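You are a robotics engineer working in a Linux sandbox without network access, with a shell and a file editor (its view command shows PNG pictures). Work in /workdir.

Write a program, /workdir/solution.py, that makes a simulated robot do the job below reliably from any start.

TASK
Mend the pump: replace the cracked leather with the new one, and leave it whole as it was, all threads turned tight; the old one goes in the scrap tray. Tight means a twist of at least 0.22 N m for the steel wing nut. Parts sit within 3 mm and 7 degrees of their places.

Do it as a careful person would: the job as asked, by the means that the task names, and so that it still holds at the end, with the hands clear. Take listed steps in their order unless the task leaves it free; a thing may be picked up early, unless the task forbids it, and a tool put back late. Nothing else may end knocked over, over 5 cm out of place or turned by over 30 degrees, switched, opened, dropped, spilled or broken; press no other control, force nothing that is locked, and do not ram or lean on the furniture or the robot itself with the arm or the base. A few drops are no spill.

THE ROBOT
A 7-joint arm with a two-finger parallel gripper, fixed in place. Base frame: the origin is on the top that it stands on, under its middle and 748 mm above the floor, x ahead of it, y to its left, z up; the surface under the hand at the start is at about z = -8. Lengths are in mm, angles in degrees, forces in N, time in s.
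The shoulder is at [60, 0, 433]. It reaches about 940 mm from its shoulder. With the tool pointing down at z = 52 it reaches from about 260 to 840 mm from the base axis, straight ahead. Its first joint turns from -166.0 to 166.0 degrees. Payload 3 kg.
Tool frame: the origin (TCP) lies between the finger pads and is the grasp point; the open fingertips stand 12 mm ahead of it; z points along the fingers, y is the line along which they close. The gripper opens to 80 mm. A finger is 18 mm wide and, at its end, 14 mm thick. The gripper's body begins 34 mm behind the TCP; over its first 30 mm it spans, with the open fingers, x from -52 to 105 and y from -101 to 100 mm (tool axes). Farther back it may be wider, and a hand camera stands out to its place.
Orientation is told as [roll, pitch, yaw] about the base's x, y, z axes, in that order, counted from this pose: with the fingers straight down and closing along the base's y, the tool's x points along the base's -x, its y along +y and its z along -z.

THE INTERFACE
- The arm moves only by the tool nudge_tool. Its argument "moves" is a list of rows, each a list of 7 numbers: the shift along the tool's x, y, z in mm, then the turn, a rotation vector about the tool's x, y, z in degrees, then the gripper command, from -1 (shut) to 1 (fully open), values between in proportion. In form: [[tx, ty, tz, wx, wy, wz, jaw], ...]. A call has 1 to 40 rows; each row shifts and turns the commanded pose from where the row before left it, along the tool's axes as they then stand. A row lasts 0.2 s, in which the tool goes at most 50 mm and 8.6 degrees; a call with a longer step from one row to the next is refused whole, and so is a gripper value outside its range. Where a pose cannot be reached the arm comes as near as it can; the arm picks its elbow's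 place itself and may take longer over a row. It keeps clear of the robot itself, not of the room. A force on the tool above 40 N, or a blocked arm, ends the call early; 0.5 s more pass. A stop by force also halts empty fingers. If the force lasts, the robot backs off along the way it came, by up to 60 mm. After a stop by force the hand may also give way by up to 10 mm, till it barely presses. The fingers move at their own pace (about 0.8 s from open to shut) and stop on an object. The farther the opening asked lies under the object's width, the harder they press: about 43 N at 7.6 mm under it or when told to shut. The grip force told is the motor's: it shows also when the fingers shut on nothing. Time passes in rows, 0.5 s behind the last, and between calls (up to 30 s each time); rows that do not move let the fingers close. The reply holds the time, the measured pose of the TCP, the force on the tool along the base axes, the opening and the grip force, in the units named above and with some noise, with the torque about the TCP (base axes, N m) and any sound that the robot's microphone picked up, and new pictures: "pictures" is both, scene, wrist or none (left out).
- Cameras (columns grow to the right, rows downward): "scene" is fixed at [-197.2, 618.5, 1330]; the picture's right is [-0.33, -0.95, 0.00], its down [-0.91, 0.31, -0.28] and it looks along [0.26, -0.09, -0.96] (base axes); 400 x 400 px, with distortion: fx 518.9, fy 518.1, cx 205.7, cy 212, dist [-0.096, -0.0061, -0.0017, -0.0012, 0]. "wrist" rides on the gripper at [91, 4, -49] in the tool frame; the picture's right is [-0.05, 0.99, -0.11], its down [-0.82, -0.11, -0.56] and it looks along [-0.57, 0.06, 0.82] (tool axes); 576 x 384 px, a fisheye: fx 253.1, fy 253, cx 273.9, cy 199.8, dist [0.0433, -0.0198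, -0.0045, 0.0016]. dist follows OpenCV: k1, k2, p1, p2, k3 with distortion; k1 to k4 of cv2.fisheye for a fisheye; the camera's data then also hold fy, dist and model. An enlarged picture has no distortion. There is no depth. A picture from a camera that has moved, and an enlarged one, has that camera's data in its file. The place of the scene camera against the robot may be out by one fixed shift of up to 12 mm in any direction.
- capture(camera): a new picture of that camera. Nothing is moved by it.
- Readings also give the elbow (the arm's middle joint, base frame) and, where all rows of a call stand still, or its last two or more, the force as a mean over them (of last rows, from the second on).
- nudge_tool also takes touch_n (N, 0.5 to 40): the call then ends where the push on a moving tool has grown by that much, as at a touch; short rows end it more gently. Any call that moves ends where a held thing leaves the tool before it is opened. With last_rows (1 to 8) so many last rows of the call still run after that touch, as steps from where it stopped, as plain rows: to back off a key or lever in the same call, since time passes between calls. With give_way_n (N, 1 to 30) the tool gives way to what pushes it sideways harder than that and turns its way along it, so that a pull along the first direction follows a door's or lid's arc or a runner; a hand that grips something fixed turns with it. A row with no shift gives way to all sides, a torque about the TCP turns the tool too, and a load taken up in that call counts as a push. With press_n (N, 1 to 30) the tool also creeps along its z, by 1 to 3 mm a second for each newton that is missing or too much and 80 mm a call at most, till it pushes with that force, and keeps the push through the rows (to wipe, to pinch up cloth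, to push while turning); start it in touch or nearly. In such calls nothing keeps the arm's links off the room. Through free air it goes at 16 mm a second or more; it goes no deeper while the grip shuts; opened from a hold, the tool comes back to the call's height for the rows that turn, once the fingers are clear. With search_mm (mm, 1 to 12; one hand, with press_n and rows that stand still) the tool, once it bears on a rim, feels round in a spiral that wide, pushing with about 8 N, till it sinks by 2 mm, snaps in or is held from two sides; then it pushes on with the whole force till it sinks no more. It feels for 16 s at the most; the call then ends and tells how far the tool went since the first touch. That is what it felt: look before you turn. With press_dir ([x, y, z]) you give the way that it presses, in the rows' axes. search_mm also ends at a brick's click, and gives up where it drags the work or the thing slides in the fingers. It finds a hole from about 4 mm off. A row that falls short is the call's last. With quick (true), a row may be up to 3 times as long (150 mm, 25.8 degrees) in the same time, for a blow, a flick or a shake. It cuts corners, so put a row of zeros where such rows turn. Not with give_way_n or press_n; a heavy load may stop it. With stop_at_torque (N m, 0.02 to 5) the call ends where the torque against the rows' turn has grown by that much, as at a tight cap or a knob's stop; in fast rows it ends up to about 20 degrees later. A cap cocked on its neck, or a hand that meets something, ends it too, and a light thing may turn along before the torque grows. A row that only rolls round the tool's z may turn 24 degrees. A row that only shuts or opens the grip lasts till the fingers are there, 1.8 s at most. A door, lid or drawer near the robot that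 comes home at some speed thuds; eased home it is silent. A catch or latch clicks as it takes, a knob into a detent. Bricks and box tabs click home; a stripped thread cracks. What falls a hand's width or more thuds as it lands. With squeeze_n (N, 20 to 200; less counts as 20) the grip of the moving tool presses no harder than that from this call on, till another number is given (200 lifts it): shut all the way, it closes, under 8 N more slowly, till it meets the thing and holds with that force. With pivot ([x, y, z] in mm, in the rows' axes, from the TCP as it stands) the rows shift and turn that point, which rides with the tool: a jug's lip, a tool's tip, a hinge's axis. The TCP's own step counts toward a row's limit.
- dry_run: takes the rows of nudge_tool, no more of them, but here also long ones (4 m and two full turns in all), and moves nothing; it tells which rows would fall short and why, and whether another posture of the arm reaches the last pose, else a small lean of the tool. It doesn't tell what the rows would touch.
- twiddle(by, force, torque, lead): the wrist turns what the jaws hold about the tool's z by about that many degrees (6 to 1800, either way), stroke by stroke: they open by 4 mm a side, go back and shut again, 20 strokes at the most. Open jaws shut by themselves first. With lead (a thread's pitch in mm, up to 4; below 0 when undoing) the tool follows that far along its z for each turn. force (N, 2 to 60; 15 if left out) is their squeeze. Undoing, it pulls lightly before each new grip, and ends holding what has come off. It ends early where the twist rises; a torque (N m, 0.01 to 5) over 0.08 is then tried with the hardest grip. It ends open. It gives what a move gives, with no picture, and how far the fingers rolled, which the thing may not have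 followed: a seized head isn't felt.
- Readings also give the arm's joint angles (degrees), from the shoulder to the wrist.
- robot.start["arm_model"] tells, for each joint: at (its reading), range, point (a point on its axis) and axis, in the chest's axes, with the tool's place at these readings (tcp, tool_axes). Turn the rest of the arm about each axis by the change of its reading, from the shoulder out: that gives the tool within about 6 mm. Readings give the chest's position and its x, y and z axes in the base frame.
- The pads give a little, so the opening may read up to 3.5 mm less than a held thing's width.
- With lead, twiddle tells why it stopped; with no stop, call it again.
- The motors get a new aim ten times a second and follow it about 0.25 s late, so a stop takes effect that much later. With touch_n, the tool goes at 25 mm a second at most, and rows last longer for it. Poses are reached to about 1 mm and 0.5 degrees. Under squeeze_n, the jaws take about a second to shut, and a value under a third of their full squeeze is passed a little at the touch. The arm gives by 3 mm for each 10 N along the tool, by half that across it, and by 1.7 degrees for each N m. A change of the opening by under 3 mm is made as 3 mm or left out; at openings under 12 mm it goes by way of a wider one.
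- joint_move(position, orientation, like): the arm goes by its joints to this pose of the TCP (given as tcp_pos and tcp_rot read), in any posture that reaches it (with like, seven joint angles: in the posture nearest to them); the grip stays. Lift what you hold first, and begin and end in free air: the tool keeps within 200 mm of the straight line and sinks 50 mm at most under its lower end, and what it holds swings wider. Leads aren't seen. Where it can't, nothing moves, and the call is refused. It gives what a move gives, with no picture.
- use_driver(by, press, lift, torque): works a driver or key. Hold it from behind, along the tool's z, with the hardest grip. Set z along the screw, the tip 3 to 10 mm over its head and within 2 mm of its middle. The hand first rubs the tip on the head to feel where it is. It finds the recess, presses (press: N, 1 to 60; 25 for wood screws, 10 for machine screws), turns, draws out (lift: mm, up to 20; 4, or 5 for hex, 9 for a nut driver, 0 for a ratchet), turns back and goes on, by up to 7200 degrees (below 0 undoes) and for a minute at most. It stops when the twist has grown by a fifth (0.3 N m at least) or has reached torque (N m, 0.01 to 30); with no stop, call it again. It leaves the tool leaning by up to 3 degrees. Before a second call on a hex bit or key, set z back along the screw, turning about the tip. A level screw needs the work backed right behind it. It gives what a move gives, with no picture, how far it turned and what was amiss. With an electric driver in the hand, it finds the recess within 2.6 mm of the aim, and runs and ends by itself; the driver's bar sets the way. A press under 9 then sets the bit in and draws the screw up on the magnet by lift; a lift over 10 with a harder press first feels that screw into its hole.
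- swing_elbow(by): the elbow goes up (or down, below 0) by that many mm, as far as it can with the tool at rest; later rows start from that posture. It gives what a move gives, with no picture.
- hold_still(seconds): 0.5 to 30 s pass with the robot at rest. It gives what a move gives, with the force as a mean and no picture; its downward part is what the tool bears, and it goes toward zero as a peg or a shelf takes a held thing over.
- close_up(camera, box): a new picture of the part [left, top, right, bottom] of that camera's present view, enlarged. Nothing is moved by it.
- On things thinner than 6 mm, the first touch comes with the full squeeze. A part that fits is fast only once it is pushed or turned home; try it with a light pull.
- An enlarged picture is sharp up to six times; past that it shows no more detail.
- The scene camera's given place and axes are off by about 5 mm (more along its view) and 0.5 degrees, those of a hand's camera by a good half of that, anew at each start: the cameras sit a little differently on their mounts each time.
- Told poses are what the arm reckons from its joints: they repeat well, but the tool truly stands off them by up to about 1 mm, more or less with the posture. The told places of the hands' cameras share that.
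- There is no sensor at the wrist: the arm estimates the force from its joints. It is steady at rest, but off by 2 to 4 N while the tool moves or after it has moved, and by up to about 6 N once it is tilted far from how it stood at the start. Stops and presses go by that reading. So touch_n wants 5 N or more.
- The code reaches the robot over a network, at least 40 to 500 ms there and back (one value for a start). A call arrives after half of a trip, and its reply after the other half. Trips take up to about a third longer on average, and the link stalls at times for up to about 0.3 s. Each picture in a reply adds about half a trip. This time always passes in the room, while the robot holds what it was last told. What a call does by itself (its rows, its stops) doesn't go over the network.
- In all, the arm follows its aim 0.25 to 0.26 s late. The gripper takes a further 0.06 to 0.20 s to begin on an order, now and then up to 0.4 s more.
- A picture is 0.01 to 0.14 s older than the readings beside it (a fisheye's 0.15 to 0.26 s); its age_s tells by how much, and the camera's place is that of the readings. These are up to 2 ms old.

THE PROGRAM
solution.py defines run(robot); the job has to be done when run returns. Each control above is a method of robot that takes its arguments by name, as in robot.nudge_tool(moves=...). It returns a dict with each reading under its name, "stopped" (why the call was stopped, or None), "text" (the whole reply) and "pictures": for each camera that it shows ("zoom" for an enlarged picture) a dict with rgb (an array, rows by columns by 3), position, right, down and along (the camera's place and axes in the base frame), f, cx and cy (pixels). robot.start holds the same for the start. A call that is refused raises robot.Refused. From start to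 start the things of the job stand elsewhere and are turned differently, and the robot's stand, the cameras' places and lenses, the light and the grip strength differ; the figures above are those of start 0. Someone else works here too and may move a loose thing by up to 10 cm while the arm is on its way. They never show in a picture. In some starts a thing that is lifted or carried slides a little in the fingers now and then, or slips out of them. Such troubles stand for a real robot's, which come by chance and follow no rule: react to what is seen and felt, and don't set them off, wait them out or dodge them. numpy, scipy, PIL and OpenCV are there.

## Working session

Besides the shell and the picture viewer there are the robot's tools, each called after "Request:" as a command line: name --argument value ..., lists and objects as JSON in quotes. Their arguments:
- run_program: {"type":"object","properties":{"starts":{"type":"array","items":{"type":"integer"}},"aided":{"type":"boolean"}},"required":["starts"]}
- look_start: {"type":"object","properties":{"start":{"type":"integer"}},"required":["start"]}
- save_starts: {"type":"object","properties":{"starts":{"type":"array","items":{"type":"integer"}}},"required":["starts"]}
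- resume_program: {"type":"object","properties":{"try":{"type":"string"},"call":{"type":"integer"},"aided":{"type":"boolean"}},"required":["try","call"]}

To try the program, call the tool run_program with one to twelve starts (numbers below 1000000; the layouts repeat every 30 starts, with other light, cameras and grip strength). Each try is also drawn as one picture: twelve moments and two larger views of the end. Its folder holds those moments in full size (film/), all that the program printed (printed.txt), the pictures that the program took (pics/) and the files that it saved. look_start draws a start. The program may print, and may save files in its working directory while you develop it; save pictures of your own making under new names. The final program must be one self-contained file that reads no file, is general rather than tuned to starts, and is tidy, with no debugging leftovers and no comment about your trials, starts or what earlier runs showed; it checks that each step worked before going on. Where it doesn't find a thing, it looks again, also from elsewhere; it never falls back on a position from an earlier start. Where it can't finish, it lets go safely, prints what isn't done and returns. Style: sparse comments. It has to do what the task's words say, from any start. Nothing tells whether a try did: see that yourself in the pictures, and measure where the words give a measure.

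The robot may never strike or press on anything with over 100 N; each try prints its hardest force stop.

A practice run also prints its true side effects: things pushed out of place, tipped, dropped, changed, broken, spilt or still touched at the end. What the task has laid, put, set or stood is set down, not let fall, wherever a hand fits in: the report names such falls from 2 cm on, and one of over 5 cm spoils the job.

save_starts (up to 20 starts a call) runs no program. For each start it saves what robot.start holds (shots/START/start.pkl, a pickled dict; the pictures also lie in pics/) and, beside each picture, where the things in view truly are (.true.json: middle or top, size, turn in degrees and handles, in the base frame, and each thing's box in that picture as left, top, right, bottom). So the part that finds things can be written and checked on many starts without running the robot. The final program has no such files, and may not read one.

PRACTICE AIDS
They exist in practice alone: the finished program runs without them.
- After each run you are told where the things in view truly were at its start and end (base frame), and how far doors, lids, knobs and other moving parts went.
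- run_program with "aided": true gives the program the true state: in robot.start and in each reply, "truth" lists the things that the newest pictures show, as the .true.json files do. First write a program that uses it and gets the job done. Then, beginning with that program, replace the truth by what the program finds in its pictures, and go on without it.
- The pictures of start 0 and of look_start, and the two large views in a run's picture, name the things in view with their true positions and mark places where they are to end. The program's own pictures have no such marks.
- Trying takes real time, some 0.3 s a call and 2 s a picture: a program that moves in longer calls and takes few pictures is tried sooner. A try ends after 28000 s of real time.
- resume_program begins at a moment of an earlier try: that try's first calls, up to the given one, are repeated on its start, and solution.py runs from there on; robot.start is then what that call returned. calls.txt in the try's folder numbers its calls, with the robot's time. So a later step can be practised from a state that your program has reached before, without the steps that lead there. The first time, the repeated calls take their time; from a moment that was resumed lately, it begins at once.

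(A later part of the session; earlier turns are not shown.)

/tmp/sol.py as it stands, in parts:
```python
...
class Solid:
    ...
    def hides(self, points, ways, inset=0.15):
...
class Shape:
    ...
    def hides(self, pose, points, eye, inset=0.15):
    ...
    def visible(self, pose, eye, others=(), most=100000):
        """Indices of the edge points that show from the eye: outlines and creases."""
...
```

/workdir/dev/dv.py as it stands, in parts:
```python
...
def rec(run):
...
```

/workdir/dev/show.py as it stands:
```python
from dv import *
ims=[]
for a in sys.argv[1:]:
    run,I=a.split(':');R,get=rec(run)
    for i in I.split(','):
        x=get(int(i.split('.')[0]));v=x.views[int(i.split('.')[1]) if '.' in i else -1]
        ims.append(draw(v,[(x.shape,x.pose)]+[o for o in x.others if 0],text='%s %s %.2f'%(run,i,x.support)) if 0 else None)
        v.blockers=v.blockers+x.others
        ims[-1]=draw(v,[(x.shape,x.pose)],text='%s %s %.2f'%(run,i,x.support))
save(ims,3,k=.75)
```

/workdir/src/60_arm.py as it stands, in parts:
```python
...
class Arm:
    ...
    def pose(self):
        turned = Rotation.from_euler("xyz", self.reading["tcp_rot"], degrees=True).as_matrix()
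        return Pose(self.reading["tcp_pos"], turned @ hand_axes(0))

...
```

```bash
cd /workdir && cat > ln.sh <<'EOF'
#!/bin/bash
# ln.sh RUN FROM TO [width] [filter]
sed -n "$2,$3p" /workdir/runs/$1/log.txt | grep -E "${5:-.}" | sed -E "s/^ +//; s/nudge //; s/, /,/g; s/'//g; s/(\.[0-9]{2})[0-9]+/\1/g; s/ +/ /g; s/; the commanded pose is now the measured one//; s/the torque grew by the amount asked/TORQUE/; s/ \(1 is at the shoulder\)//; s/np.float64//g" | cut -c1-${4:-190}
EOF
chmod +x ln.sh; ./ln.sh 029_start19 855 955
```

```text
# 582 5 t 1005.1 [142.8,400.9,302.6] [0.0,0.0,21.1] F [-1.7,1.2,-1.9] Tz -0.13 o 21.0 g 0.1
# 583 joint 0 t 1007.6 [142.8,400.9,302.7] [0.1,-0.2,21.1] F [-1.1,2.9,-1.5] Tz 0.08 o 21.0 g 0.1
> visit 250
# 585 9 t 1010.3 [10.4,533.8,192.7] [-0.2,-0.1,21.1] F [-0.8,0.9,-1.5] Tz -0.08 o 21.0 g 0.1
LOC 83 NUT moved [-0.2 0.2 -0. ] [586] sup 0.73 err [-0.7 -0.1 0.9] yaw -0.2 tilt 0.0/0 cpu 0.1
> plan_grasp second wing nut
> take second wing nut
# 588 1 t 1012.0 [10.6,533.6,192.8] [-0.1,0.0,21.1] F [-0.9,1.3,-1.5] Tz -0.09 o 30.0 g 0.0
# 589 12 t 1015.2 [-0.6,535.1,52.2] [0.2,0.2,101.8] F [-1.5,0.8,-1.8] Tz 0.05 o 30.0 g 0.1
LOC 84 NUT moved [ 0.2 0.3 -0. ] [590] sup 0.63 err [-0.5 0.2 0.9] yaw 0.2 tilt 0.0/0 cpu 0.1
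# 591 1 t 1016.5 [-0.5,535.1,52.3] [0.2,0.2,102.2] F [-1.3,0.6,-1.8] Tz 0.03 o 30.0 g 0.0
# 592 2 {touch_n: 8} t 1019.0 [-0.3,534.6,6.9] [0.1,-0.2,102.2] F [-1.6,-0.2,-0.3] Tz -0.05 o 30.0 g 0.0
# 593 1 {squeeze_n: 60} t 1020.2 [-0.4,534.5,6.9] [0.1,-0.2,102.2] F [-1.8,0.1,-0.2] Tz -0.04 o 18.0 g 45.1
> lift 5 15
# 594 2 {touch_n: 15} t 1021.3 [-0.5,534.4,12.0] [0.1,-0.2,102.2] F [-2.2,0.7,-1.6] Tz -0.09 o 18.0 g 44.7
= True
> insert 8.0
# 595 20 t 1023.1 [26.0,536.0,117.1] [0.1,-0.2,120.1] F [-0.7,0.4,-2.8] Tz -0.18 o 0.0 g 34.6 stopped in row 5: the held thing left the tool
!! Trouble the hand was stopped on its way
> recover
> let_go -7.7
# 596 1 t 1024.4 [25.8,535.9,117.1] [0.1,-0.2,120.1] F [-0.8,0.4,-2.7] Tz -0.2 o 30.0 g 0.0
# 597 4 t 1026.0 [25.7,536.1,162.2] [0.1,-0.2,120.1] F [-0.1,2.1,-1.9] Tz -0.13 o 30.0 g 0.1
!! Lost the second wing nut is not where it should be
> recover
> rise
# 598 7 t 1028.1 [26.0,535.2,302.0] [0.1,-0.2,120.1] F [-1.1,0.3,-0.4] Tz 0.01 o 30.0 g 0.0
# 599 joint 0 t 1030.1 [26.0,535.7,302.4] [0.0,0.0,120.2] F [-1.1,1.4,-0.9] Tz -0.22 o 30.0 g 0.0
> seek second wing nut
> visit 340 0
# 601 4 t 1031.8 [38.9,523.1,267.3] [-0.1,0.0,120.1] F [0.6,-0.4,-2.5] Tz 0.03 o 30.0 g 0.0
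> visit 340 120
# 604 17 t 1036.5 [8.8,532.4,267.3] [0.1,0.0,0.1] F [-0.7,1.2,-1.9] Tz -0.03 o 30.0 g 0.0
> visit 340 120
# 607 31 t 1043.9 [32.3,554.7,267.2] [-0.2,-0.1,-119.6] F [-0.8,0.9,-2.0] Tz -0.12 o 30.0 g 0.0
> examine second wing nut
> visit 213.5 0
# 610 13 t 1049.5 [-94.3,289.2,162.2] [-0.3,-0.1,-119.7] F [-2.1,2.7,-0.6] Tz -0.12 o 30.0 g 0.0
> visit 213.5 120
# 613 18 t 1054.3 [-87.3,325.6,161.8] [0.1,-0.1,120.0] F [-2.1,2.0,-0.7] Tz -0.04 o 30.0 g 0.0
LOC 85 NUT moved [-30.3 -7.4 -1.9] [611,614] sup 0.12 err [-164.3 -256.4 6. ] yaw -60.4 tilt 0.0/124 cpu 1.8
LOC 86 NUT moved [ 38.8 -10.4 -6.4] [611,614] sup 0.16 err [-185.3 -84.4 -150.7] yaw -12.2 tilt 116.4/0 cpu 5.6
> examine second wing nut
> visit 213.5 0
# 616 5 t 1064.2 [-31.7,280.7,161.9] [0.1,-0.1,120.2] F [-0.7,0.9,-1.4] Tz 0.03 o 30.0 g 0.0
> visit 213.5 120
# 619 20 t 1069.5 [-5.9,302.7,130.6] [0.1,-4.8,-119.9] F [-1.1,0.9,0.5] Tz 0.11 o 30.0 g 0.1
LOC 87 NUT moved [ 3.9 41.6 3.8] [617,620] sup 0.13 err [-164.1 -99.4 -133.3] yaw 56.7 tilt 0.0/0 cpu 1.6
LOC 88 NUT moved [ 19.3 -15.1 -4.5] [617,620] sup 0.18 err [-158.9 -139.1 -143.6] yaw 45.9 tilt 89.7/0 cpu 5.3
> examine second wing nut
> visit 213.5 0
# 622 9 t 1079.5 [131.6,324.5,161.4] [-0.1,-0.2,-119.5] F [0.2,2.3,-1.7] Tz 0.04 o 30.0 g 0.0
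> visit 213.5 120
# 625 18 t 1084.4 [137.9,360.8,172.5] [-0.3,-0.1,120.3] F [-0.4,0.9,-2.0] Tz -0.05 o 30.0 g 0.1
LOC 89 NUT moved [-4.4 32.4 -4.8] [623,626] sup 0.21 err [ -2.4 -28.6 -141.9] yaw -64.3 tilt 0.0/0 cpu 1.5
LOC 90 NUT moved [48.3 10.1 -7. ] [623,626] sup 0.50 err [ 40.1 -33.9 -145.2] yaw 46.2 tilt 85.5/0 cpu 4.4
> examine second wing nut
> visit 213.5 0
# 628 10 t 1093.6 [19.3,558.1,158.1] [0.1,-0.1,120.3] F [-0.4,1.9,-1.9] Tz -0.04 o 30.0 g 0.1
> visit 213.5 120
# 631 17 t 1098.3 [47.7,533.1,158.4] [0.1,0.0,0.2] F [-0.4,0.8,-1.7] Tz -0.09 o 30.0 g 0.0
LOC 91 NUT moved [22.1 14.2 5. ] [629,632] sup 0.22 err [-5.3 -2.9 9. ] yaw 0.6 tilt 0.0/124 cpu 1.7
LOC 92 NUT moved [18. 1.4 4.4] [629,632] sup 0.61 err [-0.6 -0.4 -0.4] yaw 0.2 tilt 124.8/124 cpu 5.2
> fit_nut second wing nut
> fetch second wing nut
> rise
# 633 7 t 1107.6 [48.0,532.5,302.8] [0.1,0.0,0.3] F [-1.4,1.2,-2.6] Tz -0.05 o 30.0 g 0.2
> visit 250
# 635 6 t 1109.8 [63.6,548.8,188.1] [0.0,0.0,0.3] F [-0.6,0.4,0.4] Tz -0.05 o 30.0 g 0.0
LOC 93 NUT moved [ 0.3 -0.2 0. ] [636] sup 0.71 err [-0.3 -0.6 -0.4] yaw -0.0 tilt 124.8/124 cpu 0.1
> plan_grasp second wing nut
> take second wing nut
# 638 1 t 1111.7 [63.7,548.9,188.4] [0.0,0.0,0.3] F [-0.6,0.7,0.3] Tz -0.05 o 55.0 g 0.2
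# 639 27 t 1117.9 [76.5,563.3,147.3] [0.0,-25.7,-157.9] F [-0.5,0.7,-1.3] Tz -0.07 o 55.0 g 0.1
LOC 94 NUT moved [-0.9 -0.2 -0. ] [640] sup 0.63 err [-1.1 -0.9 -0.4] yaw -0.7 tilt 124.8/124 cpu 0.1
# 641 2 t 1119.4 [120.8,579.7,147.1] [0.2,-26.3,-158.9] F [-2.2,2.0,-0.1] Tz 0.07 o 55.0 g 0.0
# 642 4 {touch_n: 8} t 1122.5 [102.8,573.2,106.2] [0.9,-25.9,-158.9] F [-1.7,1.9,0.8] Tz 0.06 o 55.0 g 0.1 touch
# 643 2 t 1123.7 [75.8,561.9,147.2] [-0.3,-26.3,-158.5] F [0.2,0.0,0.0] Tz -0.02 o 55.0 g 0.1
!! Trouble the hand does not get down to the second wing nut
> recover
> rise
# 644 7 t 1125.8 [75.9,561.1,302.2] [-0.3,-0.1,-158.9] F [-1.5,1.3,-3.6] Tz -0.13 o 55.0 g 0.1
# 645 joint 0 t 1128.7 [76.0,561.5,302.6] [-0.5,-0.2,-158.9] F [-1.5,0.6,-1.5] Tz -0.12 o 55.0 g 0.1
> fit_nut second wing nut
> fetch second wing nut
> rise
# 646 3 t 1130.0 [76.0,561.6,302.2] [0.3,-0.1,-158.9] F [-0.7,0.4,-1.6] Tz -0.06 o 55.0 g 0.0
> visit 250
# 648 6 t 1132.1 [42.2,553.7,188.0] [0.1,0.1,-158.8] F [-0.8,0.0,-2.0] Tz -0.03 o 55.0 g 0.0
LOC 95 NUT moved [ 0.3 -0. 0. ] [649] sup 0.61 err [-0.9 -0.9 -0.4] yaw -0.5 tilt 124.8/124 cpu 0.1
> plan_grasp second wing nut
> take second wing nut
# 651 1 t 1133.6 [42.4,553.6,188.1] [0.1,0.1,-158.8] F [-0.8,-0.2,-1.9] Tz -0.04 o 55.0 g 0.2
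# 652 6 t 1135.6 [76.9,562.6,147.9] [-0.1,-25.9,-158.3] F [-0.4,2.0,-0.2] Tz 0.12 o 55.0 g 0.1
LOC 96 NUT moved [-0.6 0. -0. ] [653] sup 0.61 err [-1.5 -1. -0.4] yaw -0.7 tilt 124.8/124 cpu 0.1
# 654 2 t 1137.0 [121.6,579.2,147.4] [-0.1,-25.9,-158.7] F [-1.4,1.0,-1.7] Tz -0.04 o 55.0 g 0.0
# 655 4 {touch_n: 8} t 1140.0 [103.1,572.9,107.4] [0.3,-25.8,-158.8] F [-1.0,1.4,0.3] Tz 0.05 o 55.0 g 0.1 touch
# 656 2 t 1141.1 [75.3,561.1,147.3] [0.1,-25.7,-158.8] F [-1.4,-0.5,-0.8] Tz -0.14 o 55.0 g 0.2
!! Trouble the hand does not get down to the second wing nut
> recover
> rise
```

```bash
cd /workdir && ./ln.sh 029_start21 625 667 260; echo; ./ln.sh 029_start26 200 245 230
```

```text
= True
# 430 1 t 735.0 [217.5,-659.4,46.6] [0.0,-0.1,-36.4] F [-0.2,1.1,1.0] Tz -0.15 o 16.3 g 36.2
> lower
# 431 1 {touch_n: 8} t 736.0 [217.1,-658.3,34.6] [0.0,-0.1,-36.4] F [-0.1,0.6,1.7] Tz -0.03 o 16.3 g 36.6
# 432 12 {touch_n: 6} t 739.1 [217.8,-659.5,24.9] [0.0,-0.1,-36.4] F [0.1,1.5,0.9] Tz -0.12 o 16.3 g 35.7 touch
= -1.28
> let_go 1.2
# 433 1 t 740.2 [217.8,-659.5,24.8] [0.0,-0.1,-36.4] F [0.1,1.5,0.6] Tz -0.12 o 30.4 g 0.1
# 434 4 t 741.6 [217.5,-658.3,70.1] [0.0,-0.1,-36.4] F [0.4,1.6,-0.3] Tz -0.09 o 30.4 g 0.0
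LOC 50 LEATHER moved [-0.6 0.3 0. ] [435] sup 0.73 err [ 1.2 -0.2 1.1] yaw -0.2 tilt 0.0/0 cpu 0.1
> fit_part new leather
> fetch new leather
> rise
# 436 9 t 744.3 [209.1,-622.5,307.6] [0.0,-0.1,-36.4] F [-0.6,0.4,-0.4] Tz -0.03 o 30.4 g 0.0
> visit 250
# 438 17 t 748.4 [185.0,-236.8,134.7] [0.4,-25.0,53.7] F [1.7,0.9,0.3] Tz -0.09 o 30.4 g 0.0
LOC 51 LEATHER moved [ 0.6 -0.5 0. ] [439] sup 0.79 err [ 0.4 -0.1 0.3] yaw 14.8 tilt 0.0/0 cpu 0.1
> see_cut
= True
> plan_grasp new leather
> take new leather
# 441 1 t 749.8 [185.2,-237.1,134.8] [0.4,-25.0,53.7] F [1.8,0.9,0.3] Tz -0.08 o 30.4 g 0.0
# 442 22 t 754.8 [256.1,-148.1,75.4] [0.2,-0.3,-57.2] F [1.4,1.4,-0.1] Tz -0.07 o 30.4 g 0.0
LOC 52 LEATHER moved [0.2 0.3 0. ] [443] sup 0.84 err [0.6 0.3 0.3] yaw -0.2 tilt 0.0/0 cpu 0.1
# 444 1 t 755.8 [256.1,-147.2,75.4] [0.2,-0.2,-57.2] F [0.9,1.2,-0.1] Tz 0.0 o 30.4 g 0.0
# 445 1 {touch_n: 8} t 758.2 [255.7,-147.3,30.4] [0.2,-0.2,-57.2] F [0.3,1.9,0.8] Tz -0.06 o 30.4 g 0.1
# 446 1 {squeeze_n: 60} t 759.2 [255.9,-147.4,30.5] [-0.2,0.1,-57.2] F [0.1,1.8,1.1] Tz -0.07 o 16.3 g 35.5
> lift 5 15
# 447 2 {touch_n: 15} t 760.3 [255.9,-147.0,35.0] [-0.2,0.1,-57.2] F [0.0,1.5,-2.2] Tz -0.03 o 16.3 g 35.7
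= True
> insert
# 448 16 t 761.8 [330.4,-207.8,45.6] [-0.1,0.0,-57.2] F [0.2,2.5,-0.4] Tz -0.05 o 0.0 g 25.4 stopped in row 5: the held thing left the tool
!! Trouble the hand was stopped on its way
> recover
> let_go -2.8
# 449 1 t 763.0 [330.3,-207.8,45.7] [-0.1,-0.1,-57.2] F [0.2,2.8,-0.4] Tz 0.02 o 30.1 g 0.1
# 450 4 t 764.4 [330.9,-207.6,91.1] [-0.1,-0.1,-57.2] F [0.2,1.7,-0.4] Tz -0.04 o 30.1 g 0.1
!! Lost the new leather is not where it should be
> recover
> rise
# 451 9 t 766.4 [348.5,-221.0,219.6] [-0.2,-0.4,-57.0] F [0.2,0.4,-1.0] Tz -0.09 o 30.1 g 0.0 out of reach,approached as far as the arm can: row 6 (row 6: joint 5,6 at its end; short by 26.0 mm and 0.0 degrees)
!! Trouble the arm does not reach
> recover

# 149 6 t 293.2 [283.4,273.8,192.2] [0.4,-0.1,135.3] F [-0.1,-0.3,-0.1] Tz 0.28 o 28.8 g 0.0
LOC 14 NUT moved [-0.5 -0.2 0. ] [150] sup 0.73 err [-1.4 0. -0.2] yaw 0.0 tilt 0.0/0 cpu 0.1
# 151 1 t 294.3 [283.3,273.8,192.4] [0.1,0.0,132.1] F [-0.5,-0.4,-1.0] Tz 0.2 o 28.8 g 0.1
# 152 1 {touch_n: 8} t 296.7 [283.4,273.8,147.5] [0.1,0.0,132.2] F [0.4,-0.4,1.3] Tz 0.25 o 28.8 g 0.0
# 153 1 {squeeze_n: 60} t 297.9 [283.8,274.3,147.8] [0.0,0.0,132.2] F [2.0,1.8,0.4] Tz 0.2 o 17.0 g 30.1
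> lift 4 6
# 154 5 {touch_n: 6} t 299.5 [283.4,273.6,151.7] [0.1,0.0,132.2] F [0.2,0.7,-0.4] Tz 0.03 o 17.0 g 29.5
= True
> lift 8 8
# 155 6 {touch_n: 8} t 301.4 [282.9,274.3,159.6] [0.1,0.0,132.2] F [-0.8,0.3,-1.8] Tz -0.29 o 17.0 g 29.7
= True
> park
> set_down
# 157 12 t 304.7 [89.1,339.7,36.4] [0.2,0.0,166.0] F [-1.0,-0.4,-0.5] Tz 0.25 o 17.0 g 30.3
> see_load
LOC 15 NUT held [ 1.1 0.1 13.9] [158] sup 0.63 err [-0.9 -1.1 -0.7] yaw -0.5 tilt 4.5/0 cpu 0.1
LOC 16 NUT held [ 0. 0. 14.1] [158] sup 0.65 err [-1.1 -0.9 -0.8] yaw -29.3 tilt 0.3/0 cpu 0.1
= True
# 159 4 t 306.5 [90.2,340.3,27.3] [0.2,0.1,-165.7] F [-0.3,-0.1,-0.8] Tz 0.04 o 17.0 g 30.4
> lower
# 160 1 {touch_n: 8} t 307.8 [90.2,339.7,14.7] [-0.1,0.0,-165.3] F [-0.3,-0.3,-1.1] Tz 0.11 o 17.0 g 30.1
# 161 12 {touch_n: 6} t 310.3 [90.8,339.9,5.7] [-0.1,0.0,-165.4] F [-0.8,0.7,1.2] Tz 0.14 o 17.0 g 30.5 touch
= -1.46
> let_go -7.0
# 162 1 t 311.3 [90.8,339.9,5.6] [-0.1,0.0,-165.4] F [-1.0,0.5,0.8] Tz 0.13 o 29.0 g 0.0
# 163 7 t 313.3 [90.3,340.2,90.8] [0.0,0.0,-165.4] F [0.0,-0.1,-0.8] Tz -0.12 o 29.0 g 0.0
LOC 17 NUT moved [ 0.5 0.1 -0. ] [164] sup 0.39 err [ 0.3 -0. 0.9] yaw -28.4 tilt 0.0/0 cpu 0.1
!! Lost the first wing nut is not where it should be
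> recover
> rise
# 165 9 t 316.1 [93.4,378.4,303.4] [-0.1,0.0,-165.4] F [-0.1,-0.4,-0.2] Tz -0.17 o 29.0 g 0.1
# 166 joint 0 t 317.8 [93.6,378.7,303.4] [0.0,0.1,-165.3] F [-0.4,-0.4,0.6] Tz 0.07 o 29.0 g 0.1
> seek first wing nut
> visit 340 0
# 168 4 t 319.4 [105.2,342.5,268.2] [-0.1,0.1,-165.3] F [-0.3,-1.0,0.6] Tz 0.09 o 29.0 g 0.0
> visit 340 120
# 171 18 t 323.9 [85.3,326.0,267.7] [0.0,-0.2,74.7] F [-1.1,0.8,-0.2] Tz 0.02 o 29.0 g 0.2
> visit 340 120
# 174 18 t 328.4 [105.6,341.9,267.7] [0.0,-0.3,-165.5] F [-1.4,-1.6,-0.2] Tz -0.01 o 29.0 g 0.1
> examine first wing nut
> visit 213.5 0
!! Trouble the arm finds no place to look from
> recover
> rise
# 176 4 t 330.4 [110.2,376.5,302.5] [0.0,-0.4,-165.6] F [-0.4,-1.0,0.1] Tz 0.02 o 29.0 g 0.1
> seek first wing nut
```

```bash
cd /workdir && sed -n 436,452p runs/029_start21/calls.txt | cut -c1-250; cat dev/dv.py; cd dev && python3 show.py 029_start26:15,16,17 029_start19:90,92,93
```

```text
436 744.3 s nudge_tool
437 744.4 s dry_run
438 748.4 s nudge_tool
439 748.5 s close_up
440 748.9 s dry_run
441 749.8 s nudge_tool
442 754.8 s nudge_tool
443 754.9 s close_up
444 755.8 s nudge_tool
445 758.2 s nudge_tool
446 759.2 s nudge_tool
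447 760.3 s nudge_tool
448 761.8 s nudge_tool
449 763.0 s nudge_tool
450 764.4 s nudge_tool
451 766.4 s nudge_tool
452 767.4 s nudge_tool
import sys,json,glob,pickle,time,os
for f in sorted(glob.glob('/workdir/src/*.py')): exec(compile(open(f).read(),f,'exec'))
from PIL import Image
np.set_printoptions(precision=2,suppress=True,linewidth=160)
def truth(n):
    T={}
    for c in('scene','wrist'):
        for t in json.load(open(f'/workdir/shots/{n}/pics/000_{c}.true.json'))['things']:T[t['name']]=t
    return T
def load(f):
    p=json.load(open(f[:-4]+'.json'));p['rgb']=np.array(Image.open(f).convert('RGB'));return p
def draw(v,items,k=1,text=None,most=100000):
    im=cv2.resize(v.rgb,None,fx=k,fy=k,interpolation=cv2.INTER_CUBIC);im=(255*(im/255)**0.8).astype(np.uint8)
    for i,(s,p) in enumerate(items):
        idx,px,n=v.outline(s,p,items[:i]+items[i+1:],most)
        for q in px[v.shows(px)]: cv2.circle(im,tuple(np.round(((q+.5)*k-.5)*16).astype(int).tolist()),10,(0,255,0),-1,cv2.LINE_AA,4)
    if text is not None:cv2.putText(im,str(text),(4,20),0,.6,(255,0,0),2)
    return im
def save(ims,nc,f='/workdir/v/a.png',k=1):
    h=max(i.shape[0] for i in ims);w=max(i.shape[1] for i in ims)
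    W=np.zeros((h*((len(ims)+nc-1)//nc),w*nc,3),np.uint8)
    for j,i in enumerate(ims): W[j//nc*h:j//nc*h+i.shape[0],j%nc*w:j%nc*w+i.shape[1]]=i
    Image.fromarray(cv2.resize(W,None,fx=k,fy=k,interpolation=cv2.INTER_AREA)).save(f)
def survey(f):
    d=pickle.load(open(f,'rb'));V=[]
    for pic,p,R in d['w']:
        v=View(pic,Pose(*d['m']));v.tool=Pose(p,R);v.blockers=[(HAND,v.tool),(finger_shape(d['o']),v.tool)];V.append(v)
    return V,Pose(*d['pump']),View(d['scene'])

def rec(run):
    R=pickle.load(open(f'/workdir/runs/{run}/rec.pkl','rb'));P=lambda t:t and Pose(*t)
    def get(i):
        x=dict(R[i]);V=[]
        for d,cam,tool in x['views']:
            f=picfile(run,d['n'])
            v=View(dict(d,rgb=np.array(Image.open(f).convert('RGB'))));v.camera=P(cam);v.tool=P(tool)
            if tool:v.blockers=[(HAND,v.tool),(finger_shape(x['o']),v.tool)]
            if 'blockers' in x:v.blockers+=[(globals()[s],P(p)) for s,p in x['blockers'][len(V)]]
            else:v.blockers+=[(STAND,ORIGIN)]
            V.append(v)
        x.update(views=V,name=x['shape'],shape=globals()[x['shape']],poses=[P(p) for p in x['poses']],others=[(globals()[s],P(p)) for s,p in x['others']],frame=P(x['frame']),pose=P(x['pose']))
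        return type('R',(),x)
    return R,get

def picfile(run,n):
    C=[int(l.split()[0]) for l in open(f'/workdir/runs/{run}/calls.txt') if 'capture' in l or 'close_up' in l]
    F=sorted([f for f in glob.glob(f'/workdir/runs/{run}/pics/*.png') if '/000_' not in f],key=lambda f:int(os.path.basename(f).split('_')[0]))
    return F[C.index(n)]
```

```bash
cd /workdir && ./ln.sh 029_start18 696 716 230; echo;  ./ln.sh 029_start18 848 872 200
```

```text
= True
> insert
# 475 16 t 790.2 [240.2,428.9,109.2] [-0.3,0.0,-99.6] F [-1.1,-1.2,0.5] Tz 0.02 o 14.2 g 25.7
LOC 57 FOOT moved [-0.8 0.3 0. ] [476] sup 0.51 err [0.1 0.8 0.1] yaw -0.2 tilt 0.0/0 cpu 0.2
> see_load
LOC 58 PINCHED_LEATHER held [ 0.7 0. 20.2] [477] sup 0.66 err [0.1 1.1 1.3] yaw 37.4 tilt 0.4/0 cpu 0.1
LOC 59 PINCHED_LEATHER held [ 0. -0. 20.9] [477] sup 0.65 err [-0.1 0.3 0.7] yaw 37.4 tilt 0.2/0 cpu 0.0
= True
# 478 1 t 791.4 [239.8,427.9,109.0] [-0.3,0.0,-99.1] F [0.1,-0.6,0.2] Tz 0.1 o 14.2 g 25.9
> lower 13.5
# 479 1 {touch_n: 8} t 793.7 [239.4,427.6,66.9] [-0.3,0.0,-99.1] F [-0.8,-0.5,0.4] Tz 0.14 o 14.2 g 25.4
# 480 17 {touch_n: 6} t 797.2 [239.3,428.0,54.2] [0.2,0.0,-99.1] F [0.3,-1.3,1.0] Tz 0.09 o 14.2 g 26.2 touch
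= 0.77
# 481 1 t 798.0 [239.3,428.0,54.2] [0.2,0.0,-99.1] F [0.4,-1.2,0.8] Tz 0.09 o 14.2 g 25.6
> let_go 32.6 pumps foot
# 482 1 t 798.9 [238.6,428.3,55.4] [0.1,0.0,-99.0] F [-0.6,-0.8,4.3] Tz -0.01 o 21.9 g 0.7 stopped in row 1: the force on the tool passed its limit at 50 N (the readings are from after the stop)
# 483 5 t 800.6 [239.0,427.7,109.3] [0.1,0.0,-99.1] F [-0.7,-0.5,1.4] Tz -0.26 o 28.2 g 0.1
# 486 21 t 805.6 [239.2,428.4,129.8] [0.0,0.1,111.0] F [-0.2,0.1,1.6] Tz -0.02 o 28.2 g 0.1
LOC 60 FOOT moved [-0.6 0.4 0. ] [484,487] sup 0.54 err [0.3 0.9 0.1] yaw -0.1 tilt 0.0/0 cpu 0.5
LOC 61 LEATHER moved [ 0.6 -0.1 0.6] [485,488] sup 0.80 err [ 0.4 0.3 -0.2] yaw 1.2 tilt 0.0/0 cpu 0.1
> see_cut

# 579 3 t 924.4 [199.2,388.2,167.1] [-0.2,0.0,11.1] F [-0.7,-0.6,-0.4] Tz 0.01 o 18.6 g 0.0
= ((-179.93),True,(-0.13))
> stroke first wing nut -524.0 22.0 0.5
# 580 9 t 926.8 [199.0,388.0,167.6] [0.0,0.1,-148.7] F [-0.5,-1.7,0.9] Tz -0.06 o 18.6 g 0.0
# 581 1 {touch_n: 8} t 927.8 [199.0,388.9,155.2] [0.1,0.1,-149.0] F [-0.3,-1.2,1.7] Tz -0.09 o 18.6 g 0.0
# 582 10 {stop_at_torque: 0.45} t 931.1 [199.2,389.4,155.0] [-0.1,0.3,-4.9] F [-0.5,0.8,1.1] Tz 0.13 o 18.8 g 0.7
# 583 3 t 932.3 [198.7,388.1,165.8] [-0.1,0.2,11.1] F [-1.7,-0.1,0.7] Tz 0.02 o 18.6 g 0.0
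= ((-179.97),True,(0.16))
> stroke first wing nut -344.0 22.0 0.5
# 584 9 t 934.7 [198.8,388.6,166.0] [-0.2,-0.1,-148.3] F [0.2,0.6,-0.2] Tz 0.01 o 18.6 g 0.1
# 585 1 {touch_n: 8} t 935.7 [199.3,388.9,155.0] [-0.2,-0.1,-148.8] F [-0.2,-0.9,1.3] Tz 0.05 o 18.6 g 0.1
# 586 10 {stop_at_torque: 0.45} t 938.2 [199.2,389.3,155.0] [0.2,-0.1,-4.9] F [-1.8,1.4,0.3] Tz 0.03 o 18.9 g 0.7
# 587 3 t 939.4 [199.2,387.8,165.1] [-0.3,-0.1,11.3] F [-0.8,-0.4,0.6] Tz -0.02 o 18.6 g 0.0
= ((-179.99),True,(0.01))
> stroke first wing nut -164.0 22.0 0.5
# 588 9 t 941.8 [199.6,388.6,165.8] [0.0,0.0,-148.7] F [-1.5,-1.1,0.0] Tz -0.18 o 18.6 g 0.0
# 589 1 {touch_n: 8} t 943.2 [199.6,387.9,153.8] [0.0,0.0,-149.0] F [-0.5,-0.1,1.9] Tz 0.02 o 18.6 g 0.1 touch
# 590 1 t 944.0 [198.7,388.3,165.0] [0.0,0.0,-149.0] F [0.5,0.1,0.9] Tz -0.04 o 18.6 g 0.1
!! Trouble the fingers do not get between the wings of the first wing nut
> recover
> rise
# 591 6 t 945.7 [198.5,388.7,304.4] [0.0,0.0,-149.0] F [-0.6,-1.9,1.0] Tz -0.04 o 18.6 g 0.0
# 592 joint 0 t 947.2 [198.5,388.8,304.0] [0.0,-0.1,-149.0] F [-0.3,-0.5,-0.2] Tz 0.11 o 18.6 g 0.0
> run_down first wing nut
> see_nut first wing nut
```

View /workdir/v/a.png

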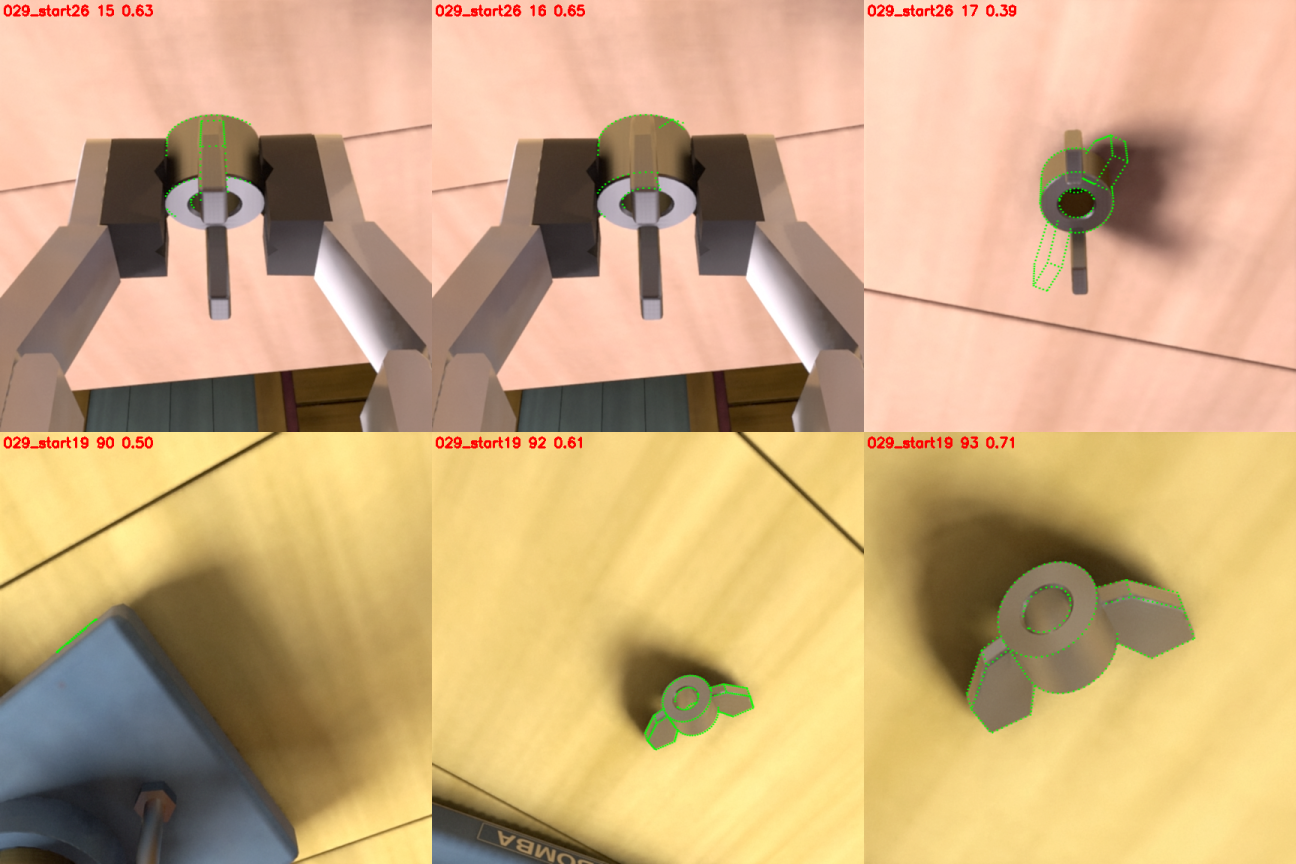

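```bash
cd /workdir && grep -h "LOC.*LEAFLET" runs/02[6789]_start*/log.txt | cut -c1-150; cd dev; cat > /tmp/t.py <<'EOF'
from dv import *
R,get=rec('029_start26');x=get(15);v=x.views[0]
idx=x.shape.visible(x.pose,v.camera.p)
SH={id(v):k for k,v in list(globals().items()) if isinstance(v,Shape)}
print(len(idx),v.camera.p)
for s,p in x.others+v.blockers: print(SH.get(id(s)),p.p,round(p.yaw),s.hides(p,x.pose(x.shape.points[idx]),v.camera.p).sum())
EOF
PYTHONPATH=. python3 /tmp/t.py
```

```text
  LOC 1 LEAFLET moved [-149.5   86.1   -0.1] [5, 8, 11, 14] sup 0.57 err [-0.6 -0.8  0.3] yaw 0.1 tilt 0.0/0 cpu 7.2
  LOC 1 LEAFLET moved [-53.2 -29.1   0. ] [5, 8, 11, 14] sup 0.56 err [ 0.4 -1.5 -0.7] yaw 0.3 tilt 0.0/0 cpu 6.6
  LOC 1 LEAFLET moved [-111.2  -43.6    0.1] [5, 8, 11, 14] sup 0.63 err [-0.6 -0.6 -0.9] yaw -0.1 tilt 0.0/0 cpu 6.8
  LOC 1 LEAFLET moved [-121.7  119.1    0.1] [5, 8, 11, 14] sup 0.35 err [-6.9 -6.8  1.4] yaw -1.3 tilt 0.0/0 cpu 7.2
  LOC 1 LEAFLET moved [  60.1 -247.7    0. ] [5, 8, 11, 14] sup 0.59 err [ 1.2 -1.5  0.7] yaw -0.1 tilt 0.0/0 cpu 7.5
  LOC 1 LEAFLET moved [-150.3 -218.5    0. ] [5, 8, 11, 14] sup 0.55 err [ 1.9 -0.3 -0.3] yaw 0.3 tilt 0.0/0 cpu 7.3
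  LOC 1 LEAFLET moved [-184.4   -3.    -0.2] [5, 8, 11, 14] sup 0.57 err [-0.3  0.2  0.5] yaw -0.3 tilt 0.0/0 cpu 6.9
  LOC 1 LEAFLET moved [ -69.7 -107.     0. ] [5, 8, 11, 14] sup 0.55 err [ 0.7 -0.4 -0.2] yaw 0.3 tilt 0.0/0 cpu 6.7
  LOC 1 LEAFLET moved [  29.4 -173.7    0. ] [5, 8, 11, 14] sup 0.62 err [-0.6 -2.2 -0.7] yaw -0.5 tilt 0.0/0 cpu 6.9
  LOC 1 LEAFLET moved [ -58.  -187.1    0. ] [5, 8, 11, 14] sup 0.60 err [0.1 0.1 0.2] yaw -0.3 tilt 0.0/0 cpu 7.0
  LOC 1 LEAFLET moved [-102.6 -144.6    0. ] [5, 8, 11, 14] sup 0.55 err [ 0.1 -1.4 -0.2] yaw -0.1 tilt 0.0/0 cpu 6.9
  LOC 1 LEAFLET moved [ -87.1 -243.1    0. ] [5, 8, 11, 14] sup 0.57 err [ 1.1 -0.8  0.6] yaw 0.2 tilt 0.0/0 cpu 7.6
  LOC 1 LEAFLET moved [  66.7 -309.7   -0. ] [5, 8, 11, 14] sup 0.42 err [ 1.2  0.7 -0.7] yaw 0.1 tilt 0.0/0 cpu 7.0
  LOC 1 LEAFLET moved [ -80.9 -107.2    0. ] [5, 8, 11, 14] sup 0.69 err [ 1.  -0.3 -0.4] yaw 0.1 tilt 0.0/0 cpu 7.6
  LOC 1 LEAFLET moved [  13.1 -174.6    0. ] [5, 8, 11, 14] sup 0.51 err [ 0.6 -1.2  1.2] yaw -0.3 tilt 0.0/0 cpu 6.8
  LOC 1 LEAFLET moved [-111.4  -43.8    0.1] [5, 8, 11, 14] sup 0.62 err [-0.7 -0.7 -0.6] yaw -0.1 tilt 0.0/0 cpu 6.8
  LOC 1 LEAFLET moved [-151.  -218.1    0.1] [5, 8, 11, 14] sup 0.53 err [ 1.2 -0.6  0.6] yaw 0.2 tilt 0.0/0 cpu 6.7
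  LOC 1 LEAFLET moved [ -87.2 -243.     0. ] [5, 8, 11, 14] sup 0.57 err [ 1.  -0.8  0.9] yaw 0.2 tilt 0.0/0 cpu 6.8
  LOC 1 LEAFLET moved [  60.1 -247.8    0. ] [5, 8, 11, 14] sup 0.59 err [ 1.3 -1.6  0.7] yaw -0.1 tilt 0.0/0 cpu 7.5
  LOC 1 LEAFLET moved [  30.2 -173.1    0. ] [5, 8, 11, 14] sup 0.65 err [ 0.  -0.7 -0.8] yaw -0.3 tilt 0.0/0 cpu 6.9
  LOC 1 LEAFLET moved [  66.8 -309.7   -0. ] [5, 8, 11, 14] sup 0.41 err [ 1.3  0.8 -0.8] yaw 0.2 tilt 0.0/0 cpu 6.6
  LOC 1 LEAFLET moved [-119.  -167.2    0.1] [5, 8, 11, 14] sup 0.58 err [ 1.9  0.2 -1.1] yaw -0.1 tilt 0.0/0 cpu 7.3
  LOC 1 LEAFLET moved [ -88.6 -232.     0. ] [5, 8, 11, 14] sup 0.47 err [ 0.2 -0.1  0.3] yaw -0.2 tilt 0.0/0 cpu 7.2
  LOC 1 LEAFLET moved [ -88.3 -184.3    0. ] [5, 8, 11, 14] sup 0.53 err [ 1.  -0.3 -1.4] yaw -0.0 tilt 0.0/0 cpu 7.4
  LOC 1 LEAFLET moved [-92.8 309.1  -0. ] [5, 8, 11, 14] sup 0.57 err [-0.8  0.7  0.3] yaw -0.4 tilt 0.0/0 cpu 7.2
  LOC 1 LEAFLET moved [-119.8 -181.8   -0. ] [5, 8, 11, 14] sup 0.58 err [ 1.2 -2.1  0.2] yaw 0.3 tilt 0.0/0 cpu 7.3
  LOC 1 LEAFLET moved [ -55.3 -110.8   -0. ] [5, 8, 11, 14] sup 0.53 err [ 1.  -0.5 -1. ] yaw -0.2 tilt 0.0/0 cpu 7.2
  LOC 1 LEAFLET moved [-166.8 -212.6    0. ] [5, 8, 11, 14] sup 0.53 err [ 0.6 -0.1 -0.4] yaw -0.2 tilt 0.0/0 cpu 6.8
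  LOC 1 LEAFLET moved [ 139.9 -278.8    0.1] [5, 8, 11, 14] sup 0.49 err [ 0.1 -0.6  0.1] yaw 0.7 tilt 0.0/0 cpu 6.9
  LOC 1 LEAFLET moved [  14.  -174.9    0. ] [5, 8, 11, 14] sup 0.51 err [ 1.6 -0.8  0.5] yaw -0.2 tilt 0.0/0 cpu 7.1Traceback (most recent call last):
  File "/tmp/t.py", line 1, in <module>
    from dv import *
  File "/workdir/dev/dv.py", line 2, in <module>
    for f in sorted(glob.glob('/workdir/src/*.py')): exec(compile(open(f).read(),f,'exec'))
                                                     ~~~~^^^^^^^^^^^^^^^^^^^^^^^^^^^^^^^^^^
  File "/workdir/src/10_head.py", line 6, in <module>
    import cv2
ModuleNotFoundError: No module named 'cv2'
```

```bash
cd /workdir/dev; cp /tmp/t.py tmp.py; python3 tmp.py
```

```text
233 [178.46 316.86  86.93]
FOOT [259.99 326.23  -6.95] -65 0
BARREL [259.97 326.24  36.65] -65 0
HEAD [259.95 326.24 102.05] -65 122
NUT [235.77 378.39 126.22] -65 0
LEATHER [259.97 326.24  32.69] -65 0
LEATHER [200.63  22.44   2.1 ] -65 0
TRAY [263.26 550.5   -6.98] 86 0
LEAFLET [505.56 295.4   -6.89] -94 33
HAND [ 88.87 339.08  36.39] -14 0
None [ 88.87 339.08  36.39] -14 25
```

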